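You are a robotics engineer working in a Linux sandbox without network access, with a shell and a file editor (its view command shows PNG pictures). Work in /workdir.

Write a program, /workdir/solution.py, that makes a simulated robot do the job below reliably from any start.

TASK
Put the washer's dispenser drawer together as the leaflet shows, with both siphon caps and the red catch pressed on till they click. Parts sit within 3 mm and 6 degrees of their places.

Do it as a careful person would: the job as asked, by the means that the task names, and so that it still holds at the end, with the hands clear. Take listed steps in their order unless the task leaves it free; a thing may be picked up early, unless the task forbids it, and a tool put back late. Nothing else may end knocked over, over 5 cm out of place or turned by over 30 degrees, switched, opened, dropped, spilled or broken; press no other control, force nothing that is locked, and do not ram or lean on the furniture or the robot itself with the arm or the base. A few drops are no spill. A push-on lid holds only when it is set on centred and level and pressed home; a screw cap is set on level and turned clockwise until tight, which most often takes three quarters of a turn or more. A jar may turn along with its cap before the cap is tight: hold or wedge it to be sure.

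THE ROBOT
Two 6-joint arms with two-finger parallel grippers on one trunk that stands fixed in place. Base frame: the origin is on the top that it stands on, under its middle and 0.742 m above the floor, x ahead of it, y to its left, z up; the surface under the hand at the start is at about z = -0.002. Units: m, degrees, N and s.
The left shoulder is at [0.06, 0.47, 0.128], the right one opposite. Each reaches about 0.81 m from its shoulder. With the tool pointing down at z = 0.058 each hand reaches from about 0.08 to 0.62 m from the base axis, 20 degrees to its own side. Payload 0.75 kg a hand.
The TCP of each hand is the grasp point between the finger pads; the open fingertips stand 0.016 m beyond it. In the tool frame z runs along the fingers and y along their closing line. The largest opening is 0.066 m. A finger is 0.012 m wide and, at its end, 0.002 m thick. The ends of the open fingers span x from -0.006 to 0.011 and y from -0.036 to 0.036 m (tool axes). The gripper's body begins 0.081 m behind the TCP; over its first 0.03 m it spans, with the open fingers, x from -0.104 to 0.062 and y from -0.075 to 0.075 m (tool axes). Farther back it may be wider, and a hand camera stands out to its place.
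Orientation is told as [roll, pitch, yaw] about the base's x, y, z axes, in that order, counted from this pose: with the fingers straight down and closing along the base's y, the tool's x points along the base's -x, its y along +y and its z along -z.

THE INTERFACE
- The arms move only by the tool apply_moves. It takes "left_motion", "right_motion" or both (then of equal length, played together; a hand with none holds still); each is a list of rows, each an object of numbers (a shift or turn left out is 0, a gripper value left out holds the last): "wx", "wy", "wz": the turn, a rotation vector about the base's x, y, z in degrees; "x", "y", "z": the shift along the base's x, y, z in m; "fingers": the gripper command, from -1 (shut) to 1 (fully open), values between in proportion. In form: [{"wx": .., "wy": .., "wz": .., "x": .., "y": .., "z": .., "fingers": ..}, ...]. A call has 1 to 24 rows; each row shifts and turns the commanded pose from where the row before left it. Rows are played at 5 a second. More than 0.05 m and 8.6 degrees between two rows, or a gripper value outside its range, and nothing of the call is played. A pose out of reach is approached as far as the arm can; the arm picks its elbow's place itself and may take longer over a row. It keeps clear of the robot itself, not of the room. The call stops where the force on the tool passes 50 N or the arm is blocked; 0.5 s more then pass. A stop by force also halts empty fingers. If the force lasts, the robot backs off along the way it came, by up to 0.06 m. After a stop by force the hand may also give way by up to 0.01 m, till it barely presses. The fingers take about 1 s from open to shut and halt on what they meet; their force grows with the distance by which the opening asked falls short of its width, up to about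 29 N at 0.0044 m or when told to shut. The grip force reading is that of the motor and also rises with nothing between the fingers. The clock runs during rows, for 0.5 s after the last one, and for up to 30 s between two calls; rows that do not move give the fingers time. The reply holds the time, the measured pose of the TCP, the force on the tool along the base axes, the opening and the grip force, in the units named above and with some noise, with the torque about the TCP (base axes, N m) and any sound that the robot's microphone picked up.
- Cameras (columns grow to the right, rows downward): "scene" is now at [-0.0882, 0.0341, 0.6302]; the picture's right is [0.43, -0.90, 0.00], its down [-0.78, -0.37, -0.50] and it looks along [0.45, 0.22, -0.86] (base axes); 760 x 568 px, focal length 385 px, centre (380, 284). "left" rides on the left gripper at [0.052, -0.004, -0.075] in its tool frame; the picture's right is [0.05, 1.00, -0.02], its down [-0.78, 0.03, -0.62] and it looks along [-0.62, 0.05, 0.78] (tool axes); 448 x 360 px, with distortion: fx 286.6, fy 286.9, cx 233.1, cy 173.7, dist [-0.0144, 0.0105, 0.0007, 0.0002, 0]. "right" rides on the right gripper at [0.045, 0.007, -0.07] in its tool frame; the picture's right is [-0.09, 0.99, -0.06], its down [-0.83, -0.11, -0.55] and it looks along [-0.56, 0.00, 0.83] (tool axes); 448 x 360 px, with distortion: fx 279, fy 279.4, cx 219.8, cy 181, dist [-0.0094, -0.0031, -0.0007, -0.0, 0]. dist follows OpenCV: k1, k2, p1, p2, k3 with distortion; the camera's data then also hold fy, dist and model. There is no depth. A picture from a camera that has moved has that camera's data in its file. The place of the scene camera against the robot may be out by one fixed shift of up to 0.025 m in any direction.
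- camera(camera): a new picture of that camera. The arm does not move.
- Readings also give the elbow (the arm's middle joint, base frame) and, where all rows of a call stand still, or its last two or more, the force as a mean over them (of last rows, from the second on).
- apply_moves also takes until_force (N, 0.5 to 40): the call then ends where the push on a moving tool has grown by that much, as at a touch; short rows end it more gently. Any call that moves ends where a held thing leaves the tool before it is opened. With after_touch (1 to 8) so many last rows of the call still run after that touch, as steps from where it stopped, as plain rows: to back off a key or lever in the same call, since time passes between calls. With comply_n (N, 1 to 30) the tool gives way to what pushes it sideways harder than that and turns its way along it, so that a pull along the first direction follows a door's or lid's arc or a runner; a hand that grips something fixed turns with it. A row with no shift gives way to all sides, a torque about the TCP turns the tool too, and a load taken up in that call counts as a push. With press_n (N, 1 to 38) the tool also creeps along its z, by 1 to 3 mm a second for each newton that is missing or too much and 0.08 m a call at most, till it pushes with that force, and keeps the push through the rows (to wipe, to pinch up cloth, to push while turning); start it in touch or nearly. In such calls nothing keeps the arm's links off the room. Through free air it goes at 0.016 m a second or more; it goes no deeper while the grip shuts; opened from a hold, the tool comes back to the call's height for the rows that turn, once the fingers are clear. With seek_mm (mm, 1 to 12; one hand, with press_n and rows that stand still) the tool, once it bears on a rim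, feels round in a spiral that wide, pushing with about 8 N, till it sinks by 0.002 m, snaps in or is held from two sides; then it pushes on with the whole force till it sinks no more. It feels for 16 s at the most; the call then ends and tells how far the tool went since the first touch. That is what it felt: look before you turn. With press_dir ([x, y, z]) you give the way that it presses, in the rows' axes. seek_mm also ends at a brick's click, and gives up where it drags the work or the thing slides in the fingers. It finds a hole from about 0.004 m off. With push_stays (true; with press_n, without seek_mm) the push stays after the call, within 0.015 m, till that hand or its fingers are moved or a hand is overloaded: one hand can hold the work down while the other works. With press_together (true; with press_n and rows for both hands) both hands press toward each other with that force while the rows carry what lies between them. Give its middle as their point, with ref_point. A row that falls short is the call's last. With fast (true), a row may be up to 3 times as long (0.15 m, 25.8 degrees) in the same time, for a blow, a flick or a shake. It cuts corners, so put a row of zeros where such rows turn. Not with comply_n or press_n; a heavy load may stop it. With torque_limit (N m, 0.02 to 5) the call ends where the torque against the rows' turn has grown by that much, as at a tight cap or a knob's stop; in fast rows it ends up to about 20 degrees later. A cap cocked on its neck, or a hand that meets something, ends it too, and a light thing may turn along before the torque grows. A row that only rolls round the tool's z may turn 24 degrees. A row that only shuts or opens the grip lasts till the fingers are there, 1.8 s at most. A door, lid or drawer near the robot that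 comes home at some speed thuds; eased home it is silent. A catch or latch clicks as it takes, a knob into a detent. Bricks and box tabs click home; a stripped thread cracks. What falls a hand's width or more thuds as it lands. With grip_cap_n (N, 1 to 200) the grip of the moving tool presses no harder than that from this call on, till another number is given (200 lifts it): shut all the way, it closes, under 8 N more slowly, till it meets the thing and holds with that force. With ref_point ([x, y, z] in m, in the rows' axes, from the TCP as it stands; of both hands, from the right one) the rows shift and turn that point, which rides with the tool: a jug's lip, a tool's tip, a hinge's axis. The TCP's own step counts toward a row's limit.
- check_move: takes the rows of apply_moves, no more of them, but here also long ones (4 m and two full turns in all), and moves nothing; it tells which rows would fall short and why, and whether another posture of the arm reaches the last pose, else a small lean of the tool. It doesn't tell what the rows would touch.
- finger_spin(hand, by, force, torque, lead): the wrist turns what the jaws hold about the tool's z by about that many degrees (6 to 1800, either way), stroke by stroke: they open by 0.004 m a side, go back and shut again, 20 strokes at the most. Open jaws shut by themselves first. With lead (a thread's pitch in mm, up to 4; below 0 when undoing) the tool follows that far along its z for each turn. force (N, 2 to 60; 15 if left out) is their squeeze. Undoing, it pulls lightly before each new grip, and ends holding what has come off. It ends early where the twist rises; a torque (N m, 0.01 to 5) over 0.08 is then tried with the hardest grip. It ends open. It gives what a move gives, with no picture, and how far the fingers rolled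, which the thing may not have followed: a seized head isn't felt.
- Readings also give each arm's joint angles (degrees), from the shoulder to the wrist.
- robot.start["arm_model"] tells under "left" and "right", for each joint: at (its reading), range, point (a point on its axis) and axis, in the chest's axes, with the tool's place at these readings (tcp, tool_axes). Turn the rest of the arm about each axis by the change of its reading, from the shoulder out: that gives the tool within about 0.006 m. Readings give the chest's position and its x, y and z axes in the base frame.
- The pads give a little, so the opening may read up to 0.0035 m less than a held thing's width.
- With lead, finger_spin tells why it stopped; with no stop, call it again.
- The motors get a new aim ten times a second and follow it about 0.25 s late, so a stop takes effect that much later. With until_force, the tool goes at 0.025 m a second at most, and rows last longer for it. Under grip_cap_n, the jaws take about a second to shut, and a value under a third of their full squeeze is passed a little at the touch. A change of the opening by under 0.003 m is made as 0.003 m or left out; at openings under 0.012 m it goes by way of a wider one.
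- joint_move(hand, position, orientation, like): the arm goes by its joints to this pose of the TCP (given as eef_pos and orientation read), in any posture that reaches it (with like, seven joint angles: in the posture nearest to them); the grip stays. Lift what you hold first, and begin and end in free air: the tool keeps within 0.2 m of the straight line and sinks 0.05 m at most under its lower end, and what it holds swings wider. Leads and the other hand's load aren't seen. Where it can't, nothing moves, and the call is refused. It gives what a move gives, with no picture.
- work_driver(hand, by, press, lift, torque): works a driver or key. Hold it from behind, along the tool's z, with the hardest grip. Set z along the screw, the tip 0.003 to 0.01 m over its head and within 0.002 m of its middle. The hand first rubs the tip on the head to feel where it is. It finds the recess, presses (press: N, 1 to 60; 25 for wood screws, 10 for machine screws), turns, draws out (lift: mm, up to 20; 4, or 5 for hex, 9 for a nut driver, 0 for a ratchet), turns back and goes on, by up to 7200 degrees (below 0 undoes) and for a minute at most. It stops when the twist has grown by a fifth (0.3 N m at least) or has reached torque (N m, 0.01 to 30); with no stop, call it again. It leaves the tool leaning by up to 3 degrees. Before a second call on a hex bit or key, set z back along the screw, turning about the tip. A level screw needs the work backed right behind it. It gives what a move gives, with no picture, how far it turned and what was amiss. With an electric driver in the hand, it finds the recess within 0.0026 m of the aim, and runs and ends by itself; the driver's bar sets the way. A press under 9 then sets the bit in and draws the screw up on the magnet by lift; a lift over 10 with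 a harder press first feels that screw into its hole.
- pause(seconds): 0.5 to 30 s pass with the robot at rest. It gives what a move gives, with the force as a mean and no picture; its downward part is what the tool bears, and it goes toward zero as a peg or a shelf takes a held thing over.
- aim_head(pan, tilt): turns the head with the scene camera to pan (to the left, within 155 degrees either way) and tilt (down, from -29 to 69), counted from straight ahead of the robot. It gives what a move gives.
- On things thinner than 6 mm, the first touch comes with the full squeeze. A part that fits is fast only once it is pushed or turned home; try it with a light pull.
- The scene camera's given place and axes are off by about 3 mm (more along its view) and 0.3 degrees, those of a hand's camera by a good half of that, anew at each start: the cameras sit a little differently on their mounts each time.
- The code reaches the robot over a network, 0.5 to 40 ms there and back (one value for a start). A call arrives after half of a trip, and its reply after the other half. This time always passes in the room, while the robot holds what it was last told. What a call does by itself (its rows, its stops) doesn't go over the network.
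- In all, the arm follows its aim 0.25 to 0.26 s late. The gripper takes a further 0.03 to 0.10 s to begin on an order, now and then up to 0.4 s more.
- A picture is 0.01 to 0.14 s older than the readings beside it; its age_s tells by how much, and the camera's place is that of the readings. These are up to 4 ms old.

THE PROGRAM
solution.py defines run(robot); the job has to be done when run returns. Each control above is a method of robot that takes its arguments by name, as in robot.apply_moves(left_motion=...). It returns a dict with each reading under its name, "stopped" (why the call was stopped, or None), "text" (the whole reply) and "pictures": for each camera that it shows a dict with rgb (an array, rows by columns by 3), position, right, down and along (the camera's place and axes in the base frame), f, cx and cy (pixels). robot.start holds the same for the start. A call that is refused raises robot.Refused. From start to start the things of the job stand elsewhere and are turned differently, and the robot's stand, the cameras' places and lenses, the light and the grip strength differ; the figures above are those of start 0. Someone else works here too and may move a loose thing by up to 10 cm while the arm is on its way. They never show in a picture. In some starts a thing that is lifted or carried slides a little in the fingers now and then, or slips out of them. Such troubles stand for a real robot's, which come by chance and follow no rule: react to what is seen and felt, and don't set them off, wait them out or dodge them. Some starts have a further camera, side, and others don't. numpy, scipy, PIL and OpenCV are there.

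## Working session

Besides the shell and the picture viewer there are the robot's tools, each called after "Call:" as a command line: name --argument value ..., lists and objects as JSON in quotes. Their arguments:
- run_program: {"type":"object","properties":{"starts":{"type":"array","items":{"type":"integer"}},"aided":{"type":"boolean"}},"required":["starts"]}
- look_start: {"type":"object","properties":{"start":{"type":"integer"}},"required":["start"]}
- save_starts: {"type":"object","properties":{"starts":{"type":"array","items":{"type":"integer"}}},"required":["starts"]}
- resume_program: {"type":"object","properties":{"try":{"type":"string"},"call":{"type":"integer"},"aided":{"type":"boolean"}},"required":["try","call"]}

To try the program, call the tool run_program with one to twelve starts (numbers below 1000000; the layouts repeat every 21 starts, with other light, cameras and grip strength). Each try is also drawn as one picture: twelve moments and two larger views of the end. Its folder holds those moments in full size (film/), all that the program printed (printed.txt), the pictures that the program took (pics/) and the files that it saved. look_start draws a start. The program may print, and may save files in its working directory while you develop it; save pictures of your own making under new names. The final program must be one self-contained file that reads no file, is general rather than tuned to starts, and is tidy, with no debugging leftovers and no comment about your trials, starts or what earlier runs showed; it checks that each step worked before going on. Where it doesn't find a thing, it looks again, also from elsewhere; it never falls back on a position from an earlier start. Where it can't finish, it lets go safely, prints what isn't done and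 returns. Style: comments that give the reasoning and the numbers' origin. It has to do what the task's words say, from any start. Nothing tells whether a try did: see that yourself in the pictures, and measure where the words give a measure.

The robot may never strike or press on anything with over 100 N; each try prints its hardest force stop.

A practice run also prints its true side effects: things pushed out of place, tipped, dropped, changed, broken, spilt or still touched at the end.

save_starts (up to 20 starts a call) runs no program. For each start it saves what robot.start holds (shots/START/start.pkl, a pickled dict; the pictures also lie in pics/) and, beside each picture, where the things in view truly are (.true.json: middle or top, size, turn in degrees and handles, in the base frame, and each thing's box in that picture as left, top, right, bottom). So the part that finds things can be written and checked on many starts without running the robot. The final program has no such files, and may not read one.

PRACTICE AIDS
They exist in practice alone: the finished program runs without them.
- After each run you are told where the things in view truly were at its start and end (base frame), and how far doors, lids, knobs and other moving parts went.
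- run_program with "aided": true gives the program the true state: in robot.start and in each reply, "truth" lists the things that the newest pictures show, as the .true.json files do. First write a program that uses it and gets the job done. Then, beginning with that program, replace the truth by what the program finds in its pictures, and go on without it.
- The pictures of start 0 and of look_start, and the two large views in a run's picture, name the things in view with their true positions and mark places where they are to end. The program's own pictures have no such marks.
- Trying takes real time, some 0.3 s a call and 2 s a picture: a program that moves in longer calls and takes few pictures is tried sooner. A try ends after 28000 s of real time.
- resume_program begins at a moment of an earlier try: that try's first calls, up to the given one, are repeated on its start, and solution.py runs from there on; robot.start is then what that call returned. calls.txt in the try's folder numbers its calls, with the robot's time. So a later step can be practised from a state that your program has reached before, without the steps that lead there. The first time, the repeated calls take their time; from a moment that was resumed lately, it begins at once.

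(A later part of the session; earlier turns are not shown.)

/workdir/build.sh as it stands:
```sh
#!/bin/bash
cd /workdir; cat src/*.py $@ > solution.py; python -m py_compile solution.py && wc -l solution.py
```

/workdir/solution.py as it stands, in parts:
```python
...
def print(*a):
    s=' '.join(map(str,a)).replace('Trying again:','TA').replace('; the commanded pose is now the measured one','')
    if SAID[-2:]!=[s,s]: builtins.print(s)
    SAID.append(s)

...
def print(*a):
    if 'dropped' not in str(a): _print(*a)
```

```bash
cd /workdir; cat src/a_geom.py src/b_shape.py src/e_arm.py; cat src/*.py | awk '{n=length($0); if(n>100)a++; if(n>110)b++; if(n>120)c++} END{print a,b,c}'; python -m pyflakes --version; python -m black --version
```

```text
import collections
import copy
import functools
import itertools
import math
import re

import cv2
import numpy as np
from scipy import ndimage
from scipy.spatial import ConvexHull
from scipy.spatial.transform import Rotation

MM = 0.001
DEG = math.pi / 180
UP = np.array([0.0, 0.0, 1.0])


# ----------------------------------------------------------------------------------------
# Poses (4 x 4 matrices, metres and radians)
# ----------------------------------------------------------------------------------------

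def unit(v):
    v = np.asarray(v, float)
    return v / (np.linalg.norm(v, axis=-1, keepdims=True) + 1e-12)


def turn(vector):
    """Rotation matrix of a rotation vector."""
    return cv2.Rodrigues(np.asarray(vector, float))[0]


def turn_vector(matrix):
    return Rotation.from_matrix(matrix).as_rotvec()


def turn_x(a):
    c, s = math.cos(a), math.sin(a)
    return np.array([[1, 0, 0], [0, c, -s], [0, s, c]])


def turn_y(a):
    c, s = math.cos(a), math.sin(a)
    return np.array([[c, 0, s], [0, 1, 0], [-s, 0, c]])


def turn_z(a):
    c, s = math.cos(a), math.sin(a)
    return np.array([[c, -s, 0], [s, c, 0], [0, 0, 1]])


def pose(rotation=None, place=(0, 0, 0)):
    T = np.eye(4)
    if rotation is not None:
        T[:3, :3] = rotation
    T[:3, 3] = place
    return T


def inverse(T):
    return pose(T[:3, :3].T, -T[:3, :3].T @ T[:3, 3])


def apply(T, points):
    return np.asarray(points, float) @ T[:3, :3].T + T[:3, 3]


def shifted(T, by):
    return pose(T[:3, :3], T[:3, 3] + by)


def nudged(T, step):
    """T shifted by step[:3] and turned about its own origin by step[3:], in the outer axes."""
    return pose(turn(step[3:]) @ T[:3, :3], T[:3, 3] + step[:3])


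def difference(A, B):
    """The step that nudges B onto A."""
    return np.r_[A[:3, 3] - B[:3, 3], turn_vector(A[:3, :3] @ B[:3, :3].T)]


def heading(v):
    return math.atan2(v[1], v[0])


def wrapped(angle, period=2 * math.pi):
    return (angle + period / 2) % period - period / 2


def cross_matrix(v):
    return np.array([[0, -v[2], v[1]], [v[2], 0, -v[0]], [-v[1], v[0], 0]])


def lever(offset):
    """Carries a small shift and turn about one point over to a point at `offset` from it."""
    return np.block([[np.eye(3), -cross_matrix(offset)], [np.zeros((3, 3)), np.eye(3)]])


def twice(rotation):
    return np.kron(np.eye(2), rotation)


def spread_of(mm, degrees):
    """The covariance of a shift and a turn with these standard deviations."""
    return np.diag(np.r_[np.ones(3) * mm * MM, np.ones(3) * degrees * DEG] ** 2)


FINGERS_DOWN = np.diag([-1.0, 1.0, -1.0])  # the tool's axes at orientation [0, 0, 0]
REVERSED = turn_z(180 * DEG)


def read_pose(reply, hand):
    angles = Rotation.from_euler("xyz", reply[hand + "_orientation"], degrees=True)
    return pose(angles.as_matrix() @ FINGERS_DOWN, reply[hand + "_eef_pos"])


# ----------------------------------------------------------------------------------------
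# The arm's geometry
# ----------------------------------------------------------------------------------------

class Chain:
    """Waist, shoulder, elbow and a spherical wrist, with the lengths of arm_model.

    Joint vectors hold the six real joints in radians, with the left arm's mirrored signs
    undone so that one set of formulas serves both arms.
    """

    UPPER = np.array([0.05955, 0.0, 0.3])  # shoulder to elbow with the shoulder at zero
    FORE = 0.3                             # elbow to wrist
    HAND = 0.1998                          # wrist to TCP
    REAL = [0, 1, 3, 4, 5, 6]              # the third of the seven readings is a dummy

    def __init__(self, start, hand):
        model = start["arm_model"][hand]
        side = -1.0 if hand == "left" else 1.0
        self.signs = np.array([side, 1, 1, side, 1, side])
        self.shoulder = np.array(model["point"][1]) + [0, 0, start["chest position"][2]]
        self.low, self.high = np.array(model["range"])[self.REAL].T * DEG

    def from_reading(self, angles):
        return np.array(angles)[self.REAL] * self.signs * DEG

    def elbow(self, q):
        return self.shoulder + turn_z(q[0]) @ turn_y(q[1]) @ self.UPPER

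    def frames(self, q):
        """The tool's pose, and a point on and the direction of each joint's axis."""
        waist = turn_z(q[0])
        fore = waist @ turn_y(q[1] + q[2])
        rolled = fore @ turn_z(q[3])
        tool = rolled @ turn_y(q[4]) @ turn_z(q[5])
        elbow = self.elbow(q)
        wrist = elbow + fore[:, 2] * self.FORE
        points = np.array([self.shoulder, self.shoulder, elbow, wrist, wrist, wrist])
        axes = np.array([UP, waist[:, 1], waist[:, 1], fore[:, 2], rolled[:, 1], tool[:, 2]])
        return pose(tool, wrist + tool[:, 2] * self.HAND), points, axes

    def tool(self, q):
        return self.frames(q)[0]

    def jacobian(self, q):
        T, points, axes = self.frames(q)
        return np.vstack([np.cross(axes, T[:3, 3] - points).T, axes.T])

    def joints(self, T, near=None):
        """The elbow-up joints for a tool pose, or None where the arm is too short."""
        v = T[:3, 3] - T[:3, 2] * self.HAND - self.shoulder
        out, span = math.hypot(v[0], v[1]), np.linalg.norm(v)
        upper = np.linalg.norm(self.UPPER)
        crook = math.atan2(self.UPPER[0], self.UPPER[2])
        cos_bend = (span ** 2 - upper ** 2 - self.FORE ** 2) / (2 * upper * self.FORE)
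        if abs(cos_bend) > 1:
            return None
        bend = math.acos(cos_bend)
        lean = math.atan2(out, v[2]) - math.atan2(self.FORE * math.sin(bend),
                                                  upper + self.FORE * cos_bend)
        waist = heading(v)
        W = (turn_z(waist) @ turn_y(lean + bend)).T @ T[:3, :3]
        q = np.array([waist, lean - crook, bend + crook, math.atan2(W[1, 2], W[0, 2]),
                      math.acos(np.clip(W[2, 2], -1, 1)), math.atan2(W[2, 1], -W[2, 0])])
        return q if near is None else near + wrapped(q - near)

    def room(self, q):
        """How far the joints are from their nearest limit."""
        return min((q - self.low).min(), (self.high - q).min())


# ----------------------------------------------------------------------------------------
# Shapes: unions of convex solids with convex hollows, and the edges that a camera sees
# ----------------------------------------------------------------------------------------

def block(x, y, z, radius=0.0, axis=2, bevel=(0.0, 0.0)):
    """Corners of a box given by three ranges (one number is a range about zero).

    The edges along `axis` are rounded with `radius`; its two ends may be bevelled.
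    """
    spans = [(-r, r) if np.isscalar(r) else r for r in (x, y, z)]
    (u0, u1), (v0, v1), (w0, w1) = (spans[(axis + i) % 3] for i in (1, 2, 3))
    levels = [(w0, bevel[0])] + [(w0 + bevel[0], 0)] * bool(bevel[0])
    levels += [(w1 - bevel[1], 0)] * bool(bevel[1]) + [(w1, bevel[1])]
    arc = np.linspace(0, math.pi / 2, 7 if radius > 6 else 5)
    corners = []
    for w, inset in levels:
        for k, (u, v) in enumerate([(u1, v1), (u0, v1), (u0, v0), (u1, v0)]):
            out = np.array([(1, -1, -1, 1)[k], (1, 1, -1, -1)[k]])
            if radius:
                a = arc + k * math.pi / 2
                ring = (u, v) - out * radius + (radius - inset) * np.c_[np.cos(a), np.sin(a)]
            else:
                ring = [(u, v) - out * inset]
            corners += [np.roll([p[0], p[1], w], axis + 1) for p in ring]
    return np.array(corners)


def rod(radius, z, bevel=(0.0, 0.0)):
    return block(radius, radius, z, radius, 2, bevel)


def hull_of(corners):
    """Face planes of a convex solid, and its edges as (corner, corner, normal, normal)."""
    hull = ConvexHull(corners)
    edges = []
    for i, triangle in enumerate(hull.simplices):
        for k, j in enumerate(hull.neighbors[i]):
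            n, m = hull.equations[i, :3], hull.equations[j, :3]
            if i < j and n @ m < 0.9999:
                edges.append((triangle[k - 1], triangle[k - 2], n, m))
    first = np.unique(hull.equations.round(5) + 0.0, axis=0, return_index=True)[1]
    return hull.equations[first], edges


def ray_span(planes, origins, ways):
    """Where rays enter and leave a convex solid (enter > leave for a miss)."""
    height = origins @ planes[:, :3].T + planes[:, 3]
    slope = ways @ planes[:, :3].T
    slope = np.where(np.abs(slope) < 1e-9, 1e-9, slope)
    t = -height / slope
    return np.where(slope < 0, t, -np.inf).max(1), np.where(slope > 0, t, np.inf).min(1)


class Shape:
    """A part at its nominal size. `solids` are (corners, hollow, hollow, ...) in mm."""

    def __init__(self, solids, spacing):
        self.parts = [[part * MM for part in solid] for solid in solids]
        self.solids, edges, corners = [], [], []
        for solid in solids:
            planes = []
            for n, part in enumerate(solid):
                faces, rims = hull_of(part * MM)
                base = sum(map(len, corners))
                corners.append(part * MM)
                if n:
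                    # A hollow opens where it shares a face with its solid; only the
                    # edges round that mouth are convex and show well.
                    shared = np.abs(faces[:, None] - planes[0]).max(2).min(1) < 1e-5
                    mouths, faces = faces[shared, :3], faces[~shared]
                    rims = [(a, b, u, -v) for a, b, p, q in rims for u, v in ((p, q), (q, p))
                            if (mouths @ u > 0.9999).any()]
                planes.append(faces)
                edges += [(a + base, b + base, u, v) for a, b, u, v in rims]
            self.solids.append(planes)
        self.corners = np.vstack(corners)
        self.low, self.high = self.corners.min(0), self.corners.max(0)
        self.middle = (self.low + self.high) / 2
        self._sample(edges, spacing * MM)

    def _sample(self, edges, spacing):
        rows = []
        for a, b, u, v in edges:
            length = np.linalg.norm(self.corners[b] - self.corners[a])
            n = max(1 + (length > 2.5 * MM) + (length > 5 * MM), round(length / spacing))
            rows += [(a, b, (i + 0.5) / n, length / n, *u, *v) for i in range(n)]
        rows = np.array(rows)
        a, b = self.corners[rows[:, 0].astype(int)], self.corners[rows[:, 1].astype(int)]
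        points, u, v = a + (b - a) * rows[:, 2:3], rows[:, 4:7], rows[:, 7:10]
        # An edge is real only if both of its faces border on air, not on another solid.
        back = 0.1 * MM * unit(u - v * np.sum(u * v, 1, keepdims=True))
        across = 0.1 * MM * unit(v - u * np.sum(u * v, 1, keepdims=True))
        real = ~self.holds(points + 0.2 * MM * u - across) & ~self.holds(points + 0.2 * MM * v - back)
        self.rows = rows[real]
        self.points, self.along, self.length = points[real], unit(b - a)[real], rows[real, 3]
        self.normals = np.stack([u[real], v[real]], 1)
        self.sharp = np.sum(u * v, 1)[real] < 0.6

    def holds(self, points):
        result = np.zeros(len(points), bool)
        for planes in self.solids:
            within = [(points @ p[:, :3].T + p[:, 3]).max(1) < 0 for p in planes]
            result |= within[0] & ~np.any(within[1:], axis=0)
        return result

    def blocks(self, origins, ways, lengths):
        """Which rays run through more than a graze of material."""
        result = np.zeros(len(origins), bool)
        for planes in self.solids:
            enter, leave = ray_span(planes[0], origins, ways)
            enter, leave = np.maximum(enter, 0), np.minimum(leave, lengths)
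            hit = np.flatnonzero(leave - enter > 0.2 * MM)
            enter, leave = enter[hit], leave[hit]
            depth = leave - enter
            for hollow in planes[1:] if len(hit) else ():
                a, b = ray_span(hollow, origins[hit], ways[hit])
                depth -= np.maximum(np.minimum(b, leave) - np.maximum(a, enter), 0)
            result[hit[depth > 0.2 * MM]] = True
        return result


# ----------------------------------------------------------------------------------------
# Driving a soft arm
# ----------------------------------------------------------------------------------------

class Trouble(Exception):
    """A step didn't go as planned; whoever catches this looks again and decides anew."""


class Impossible(Exception):
    """The job can't be finished."""


OPEN = 0.066
RIGHT_LIMIT = -0.59  # the table ends just beyond the right arm's foot, and a wall stands there
ROW_KEYS, ROW_UNITS = ("x", "y", "z", "wx", "wy", "wz"), np.repeat([1, DEG], 3)


class Arm:
    """One arm with its gripper and camera.

    `errors` is what the pictures have shown about it: six joint offsets, then shift and turn
    of its base, then shift and turn of its camera. Poses that go in and out are true poses.
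    """

    # The motors act as springs (degrees per N m) and stick within a band (degrees) that
    # widens with the load on the shoulder and elbow gears. Measured with slow small steps.
    GIVE = np.array([0.17, 0.165, 0.125, 0.8, 0.5, 1.0]) * DEG
    STICK = np.array([0.17, 0.25, 0.28, 0.18, 0.21, 0.1]) * DEG
    STICK_BY_LOAD = np.array([0, 0.53, 0.53, 0, 0, 0])

    def __init__(self, robot, hand):
        start = robot.start
        self.robot, self.hand = robot, hand
        self.chain = Chain(start, hand)
        self.bracket = inverse(read_pose(start, hand)) @ Picture(start["pictures"][hand]).told
        self.errors = np.zeros(18)
        # What the commands still lack: a shift and a turn, joint offsets, and wider bands.
        self.trim = np.zeros(18)
        self.trim_cov = np.diag(np.repeat([0, 0.1 * DEG], [6, 12]) ** 2)
        self.barred = []  # postures in which the robot would meet itself
        self.snaps = 0
        self._read(start)
        self._infer_command()

    def _infer_command(self):
        """At the start and after a stop, the commanded pose is the one that the arm hangs from."""
        self.command = self.chain.tool(self.q + self._lag(self.q, np.zeros(6)))
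        self.trim_cov[:6, :6] += spread_of(2, 0.3)

    def _read(self, reply):
        rough = self.chain.from_reading(reply[self.hand + "_joint angles"])
        fine = self.chain.joints(read_pose(reply, self.hand), rough)
        self.q = rough if fine is None or np.abs(fine - rough).max() > 3 * DEG else fine
        self.force = np.array(reply[self.hand + "_force"])
        self.width = reply[self.hand + "_width"]
        self.snaps += bool(re.search("heard:.*(snap|click)", reply.get("text", "")))

    def base(self):
        rotation, shoulder = turn(self.errors[9:12]), self.chain.shoulder
        return pose(rotation, shoulder + self.errors[6:9] - rotation @ shoulder)

    def mount(self):
        return nudged(self.bracket, self.errors[12:])

    def tool(self, q=None):
        return self.base() @ self.chain.tool((self.q if q is None else q) + self.errors[:6])

    def joints_for(self, T):
        q = self.chain.joints(inverse(self.base()) @ T)
        return None if q is None else q - self.errors[:6]

    def strain(self, q):
        """A posture's cost: a straight elbow or wrist and joints near a limit steer badly."""
        if q is None or self.chain.room(q) < 4 * DEG or q[2] < 22 * DEG or q[4] < 12 * DEG:
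            return math.inf
        if self.chain.elbow(q)[1] < RIGHT_LIMIT + 0.06:
            return math.inf
        if self.barred and np.abs(self.barred - q).max(1).min() < 6 * DEG:
            return math.inf
        slack = np.array([self.chain.room(q) / 20, (q[2] - 15 * DEG) / 45, q[4] / 40]) / DEG
        return 6 * np.sum(np.maximum(1 - slack, 0) ** 2)

    def _lag(self, q, way, push=0.0):
        """How far the command has to lead joints that move that way and push down so hard."""
        T, points, axes = self.chain.frames(q)
        # Weights (N) that act at the elbow, the wrist and the TCP stand for the links' masses.
        loads = [(2, points[2], 6.9), (3, points[3], 9.0), (6, T[:3, 3], 2.75 - push)]
        sag = np.zeros(6)
        for joints, point, weight in loads:
            sag[:joints] += weight * np.cross(point - points, axes)[:joints, 2] * self.GIVE[:joints]
        return way * (self.STICK + self.STICK_BY_LOAD * np.abs(sag)) - sag + self._terms(q, way) @ self.trim

    def _terms(self, q, way):
        return np.c_[np.linalg.pinv(self.chain.jacobian(q), 0.01), np.eye(6), np.diag(way)]

    def _learn(self, short, way, travel):
        """A Kalman step for the trim from how far the joints fell short of their aim."""
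        root = math.sqrt(min(travel, 1) + 0.01)
        drift = np.repeat([0.15 * MM, 0.01 * DEG, 0.07 * DEG * root, 0.02 * DEG * root], [3, 3, 6, 6])
        self.trim_cov += np.diag(drift ** 2)
        H = self._terms(self.q, way)
        # A joint that wasn't sent anywhere may stand anywhere in its band, and tells nothing.
        noise = H[:, :6] @ spread_of(0.4, 0.1) @ H[:, :6].T + np.diag(np.where(np.abs(way) == 1, 0.1 * DEG, 1) ** 2)
        gain = self.trim_cov @ H.T @ np.linalg.inv(H @ self.trim_cov @ H.T + noise)
        self.trim += gain @ short
        self.trim_cov -= gain @ H @ self.trim_cov

    def _play(self, rows, **options):
        for first in range(0, len(rows), 24):
            try:
                reply = self.robot.apply_moves(**{self.hand + "_motion": rows[first:first + 24]}, **options)
            except self.robot.Refused as refusal:
                raise Trouble(str(refusal)) from refusal
            self._read(reply)
            for row in rows[first:first + 24]:
                self.command = nudged(self.command, [row.get(key, 0) for key in ROW_KEYS] * ROW_UNITS)
            if reply["stopped"]:
                self._infer_command()
                raise Trouble(reply["stopped"])
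            if "out of reach" in reply["text"]:
                raise Trouble("the %s arm fell short" % self.hand)

    def _rows(self, aims, split=True):
        rows, at = [], self.command
        for aim in map(self.chain.tool, aims):
            step = difference(aim, at) / ROW_UNITS
            n = 1 + split * int(max(np.linalg.norm(step[:3]) / 0.049, np.linalg.norm(step[3:]) / 8.5))
            rows += [dict(zip(ROW_KEYS, (step / n).tolist()))] * n
            at = aim
        return rows

    def refusals(self, path):
        """Asks the robot at which of some 16 points of a path the arm would fall short."""
        points = path[::-(len(path) // 17 + 1)][::-1]
        rows = self._rows([q + self._lag(q, np.zeros(6)) for q in points], split=False)
        text = self.robot.check_move(**{self.hand + "_motion": rows})["text"]
        listed = re.search(r"fall short: row ([\d, ]+)", text)
        numbers = re.findall(r"\d+", listed.group(1)) if listed else []
        return [str(n + 1) in numbers for n in range(len(rows))]

    def reaches(self, T):
        q = self.joints_for(T)
        if q is not None and self.refusals(list(np.linspace(self.q, q, 7)[1:]))[-1]:
            self.barred.append(q)
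        return self.strain(q) < math.inf

    def follow(self, path, free=True, **options):
        """Go through these joint readings. In free air, learn from what is left over."""
        before = self.q
        ways = np.clip(np.diff([before] + list(path), axis=0) / (0.08 * DEG), -1, 1)
        # The first aim only takes up the slack, so that all joints set off together.
        aims = [before + self._lag(before, 0.7 * ways[0])]
        aims += [q + self._lag(q, way) for q, way in zip(path, ways)]
        self._play(self._rows(aims + aims[-1:]), **options)
        if free:
            short = np.clip(path[-1] - self.q, -DEG, DEG)
            stuck = np.abs(self.q - before) < 0.03 * DEG
            short[stuck] += 0.2 * DEG * ways[-1, stuck]
            self._learn(short, ways[-1], np.abs(self.q - before).max())

    def line(self, T, step=0.015):
        """Joint readings along the straight way to T."""
        start = self.tool()
        way = difference(T, start)
        n = int(max(np.linalg.norm(way[:3]) / step, np.linalg.norm(way[3:]) / (4 * DEG))) + 1
        path = [self.joints_for(nudged(start, way * k / n)) for k in range(1, n + 1)]
        if any(q is None or self.chain.room(q) < 0 for q in path) \
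                or np.abs(np.diff([self.q] + path, axis=0)).max() > 40 * DEG:
            raise Trouble("a pose is out of reach")
        return path

    def move(self, T, step=0.015, free=True):
        """Straight to T. A long way down ends at a touch; 20 N is well above the joints' friction."""
        guard = {"until_force": 20} if T[2, 3] < self.tool()[2, 3] - 8 * MM else {}
        self.follow(self.line(T, step), free, **guard)

    def miss(self, T, point):
        """How far that point of the tool is from where it would be at T."""
        return apply(self.tool(), point) - apply(T, point)

    def push(self, T, force):
        """Bear straight down from T with about that force."""
        q = self.joints_for(T)
        way = np.linalg.solve(self.chain.jacobian(q), [0, 0, -2 * MM, 0, 0, 0]) / (0.15 * DEG)
        self._play(self._rows([q + self._lag(q, np.clip(way, -1, 1), force)]))

    def fingers(self, width, rows=2):
        self._play([{"fingers": float(np.clip(2 * width / OPEN - 1, -1, 1))}] * rows)
113 30 2
python3.13: No module named pyflakes
python3.13: No module named black
```

```bash
cd /workdir; ./build.sh; cat > tmp/unused.py <<'E'
import ast,collections,re
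s=open('/workdir/solution.py').read();t=ast.parse(s)
loads=collections.Counter();defs=set()
for n in ast.walk(t):
    if isinstance(n,ast.Name): (loads.update([n.id]) if isinstance(n.ctx,ast.Load) else defs.add(n.id))
    elif isinstance(n,ast.Attribute): (loads.update(['.'+n.attr]) if isinstance(n.ctx,ast.Load) else defs.add('.'+n.attr))
    elif isinstance(n,ast.alias): defs.add(n.asname or n.name)
for n in t.body:
    if isinstance(n,(ast.FunctionDef,ast.ClassDef)): defs.add(n.name)
    if isinstance(n,ast.ClassDef): defs|={'.'+m.name for m in n.body if isinstance(m,ast.FunctionDef)}
print([d for d in defs if not loads[d] and not loads['.'+d]])
for f in ast.walk(t):
    if isinstance(f,ast.FunctionDef):
        L={n.id for n in ast.walk(f) if isinstance(n,ast.Name) and isinstance(n.ctx,ast.Load)};S={n.id for n in ast.walk(f) if isinstance(n,ast.Name) and isinstance(n.ctx,ast.Store)}|{a.arg for a in f.args.args}
        if S-L-{'_','self'}: print(f.name,S-L-{'_','self'})
E
python tmp/unused.py; grep -n "\.index\b\|\.length\b\|fingers(.*,\|wrapped(" solution.py | cut -c1-120; for f in src/*.py; do awk -v f=$f 'length($0)>108{print substr(f,5,1)":"NR": "$0}' $f; done
```

```text
2365 solution.py
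['.rows', '.floor', '.__init__', '.rays', '.__getitem__', '_', 'run', '.agree', '.aims']
86:def wrapped(angle, period=2 * math.pi):
181:        return q if near is None else near + wrapped(q - near)
282:        self.points, self.along, self.length = points[real], unit(b - a)[real], rows[real, 3]
395:GATE.shape.length[(GATE.shape.normals[..., 2].min(1) < -0.9) & (GATE.shape.points[:, 2] > 30 * MM)] *= 0.1
396:FASCIA.shape.length[FASCIA.shape.points[:, 1] < -13 * MM] *= 0.01
419:    model.shape.length *= np.where(model.shape.points[:, 2] > -8 * MM, 1, 0.05)
511:        self.share = shape.length[index[seen]].sum() / max(shape.length[index].sum(), 1e-9)
512:        self.index = index = index[seen]
520:        self.length = np.linalg.norm(along, axis=1) * shape.length[index] * scale * thin
531:        self.weight = self.length * np.where(self.rim, 1.0, np.where(self.lit, model.lit, model.faint))
813:    def fingers(self, width, rows=2):
1016:        first, H = 18 * self.arms.index(arm), np.zeros((6, len(self.cov)))
1029:        H, first = carried - self.drift(arm, view.q, T[:3, 3]), 18 * self.arms.index(arm) + 12
1061:    def find_fingers(self, arm, data, width):
1359:        joints = np.arange(6) + 18 * self.arms.index(arm)
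2008:                        world.find_fingers(arm, world.picture(arm), arm.width)
2195:        arm.fingers(carry.grip.opening(self.world.scale, DROP_SPARE))
c:23:     def __init__(self, solids, spacing, colour, lit, fold=1, rests=(np.eye(3),), two_ended=False, faint=0.15):
c:35:         return apart < shift and max(np.trace(turned @ twin[:3, :3]) for twin in self.twins) > 1 + 2 * math.cos(angle)
e:105:         noise = H[:, :6] @ spread_of(0.4, 0.1) @ H[:, :6].T + np.diag(np.where(np.abs(way) == 1, 0.1 * DEG, 1) ** 2)
g:45:         self.cov = np.diag(np.r_[self.ARM_DOUBT, self.ARM_DOUBT, 0.05, 8 * MM, np.zeros(6 * len(kinds))] ** 2)
g:71:         return [thing] + [rider for other in self.placed() if other.on is thing for rider in self.load_of(other)]
g:205:         if expected.weight.sum() < 40 or thing.model is FASCIA and thing.on and abs(inverse(guess)[1, 3]) < 0.04:
g:255:                 trials.append((4 * fit.support + self.mark_shows(view, thing.model, fit.pose), fit.share, thing.pose))
g:274:         square = np.array([turn_z(k * 90 * DEG) @ [1, t, 1] for k in range(4) for t in np.linspace(-0.7, 0.7, 8)])
g:282:         contrast = np.mean(light[0] - light[1:].min(0))  # 0.3 to 1 on a rim, mostly under 0.2 on a plain face
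g:283:         return ramp(-T[:3, 2] @ unit(rings[0].mean(0)), 0.08, 0.25) * np.clip((contrast - 0.28) / 0.1, -1.5, 2.5)
g:363:             if fit.good and fit.share > 0.7 and fit.support > best[0] and view.within(fit.outline, model.colour) > 0.7:
g:366:                 merit = fit.support * (1 - 0.5 * max(uncovered - self.fit(view, drawer).evidence, 0) / fit.evidence)
g:418:         return np.clip(2.5 * (depth(unknown) - depth(~unknown) + np.clip(away - 0.17, 0, 0.09)), 0, LEAFLET_HEIGHT)
g:436:                 down, about = np.r_[thing.holder.tool()[2, :3] * 1.2 * MM, 0, 0, 0], lever(thing.pose[:3, 3] - PAD)
g:437:                 slack = spread_of(0.1, 0.15) if thing.holder is arm else spread_of((1, 0.2, 1), (0.3, 2, 0.3))
i:56:     return [Grip(point, width, frame, lean, cost + extra, deeper) for frame in frames for lean, extra in leans]
i:65:     def __init__(self, name, ground, seat, mouth, play, all_grips, clicks=False, watched=False, sidles=(0, 0, 0)):
i:66:         self.name, self.ground, self.grips, self.clicks, self.watched = name, ground, all_grips, clicks, watched
i:67:         self.seat, self.mouth, self.play, self.sidles = (np.array(v) * MM for v in (seat, mouth, play, sidles))
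i:72: GATE_GRIPS = (grips((0, 0, 42), 28, [ALONG_X], [(-12, 0), (-24, 0.2), (0, 1), (-34, 1.6), (12, 3), (24, 4), (34, 5)])
i:82:                  + grips((22, 0, 23), 46, [turn_y(90 * DEG) @ ALONG_X @ side for side in (ALONG_Y, REVERSED)], FROM_ABOVE, 6))
i:100:               for point, width, frame in FLAT_HOLDS for side in (ALONG_Y, REVERSED) for lean, cost in FROM_ABOVE]
i:110:     Step("softener cap", "softener insert", (0, 0, 8), 28, (0.8, 0.8, 9), CAP_GRIPS, clicks=True, watched=True),
i:112:     Step("fascia", "drawer", (0, -99.8, 3), 48, (0.5, 1.2, 2), FASCIA_GRIPS, watched=True, sidles=(0, -2, 0)),
i:155:                 if self.space.gap(placed[tips], 0) < 0.5 * MM or self.space.gap(placed[~tips], 4 * MM) < 4 * MM:
i:174:                     poses = [tool, shifted(tool, rise * UP)] + [T @ twin @ grip.tool(scale, 0.045)] * picking
i:177:                         cost += 1.5 * (self.thing.failures[arm, grip] + self.blind(arm, poses[2], tool[:3, 3]))
i:245:                     if cost < result[0] and np.abs(np.diff([*map(arm.joints_for, tools)], axis=0)).max() < 45 * DEG:
i:280:         return min([cost for cost, _ in placer.endings(T @ inverse(drawer.pose) @ seat).values()] + [math.inf])
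k:42:             self.travel(arm, pose(FINGERS_DOWN, arm.chain.shoulder + [0.22, 0.04 * (arm.hand == "right"), 0.12]))
k:50:                 space.add_arm(other, [world.corners(thing) for thing in world.things if thing.holder is other])
k:63:                 if space.gap(apply(U, points), 16 * MM) > 22 * MM or arm.strain(arm.joints_for(higher)) == math.inf:
k:90:                    for arm in arms or world.arms for cost, q in viewpoints(arm, space, target, distance, tilts)]
k:106:         abreast, across = np.cross(holder.tool()[:3, 1], UP), unit(self.world.middle(self.world["drawer"]) - target)
k:211:                 return sum(4 * max(way @ other, 0) ** 4 for other in ways) - 6 * min(abs(way @ telling), 0.7)
k:379:             arm.move(shifted(arm.tool(), (descent.mouth + 0.02 - descent.miss()[2]) * UP), 0.008, free=False)
k:400:             way = turn_z(yaw * DEG) @ FINGERS_DOWN @ turn_y(lean * DEG), np.array([4.5 - 5 * np.sign(lean), 0, 16.5]) * MM
k:482:         print("Not fitted (%s): %s" % (reason, ", ".join(step.name for step in STEPS if step not in job.done)))
```

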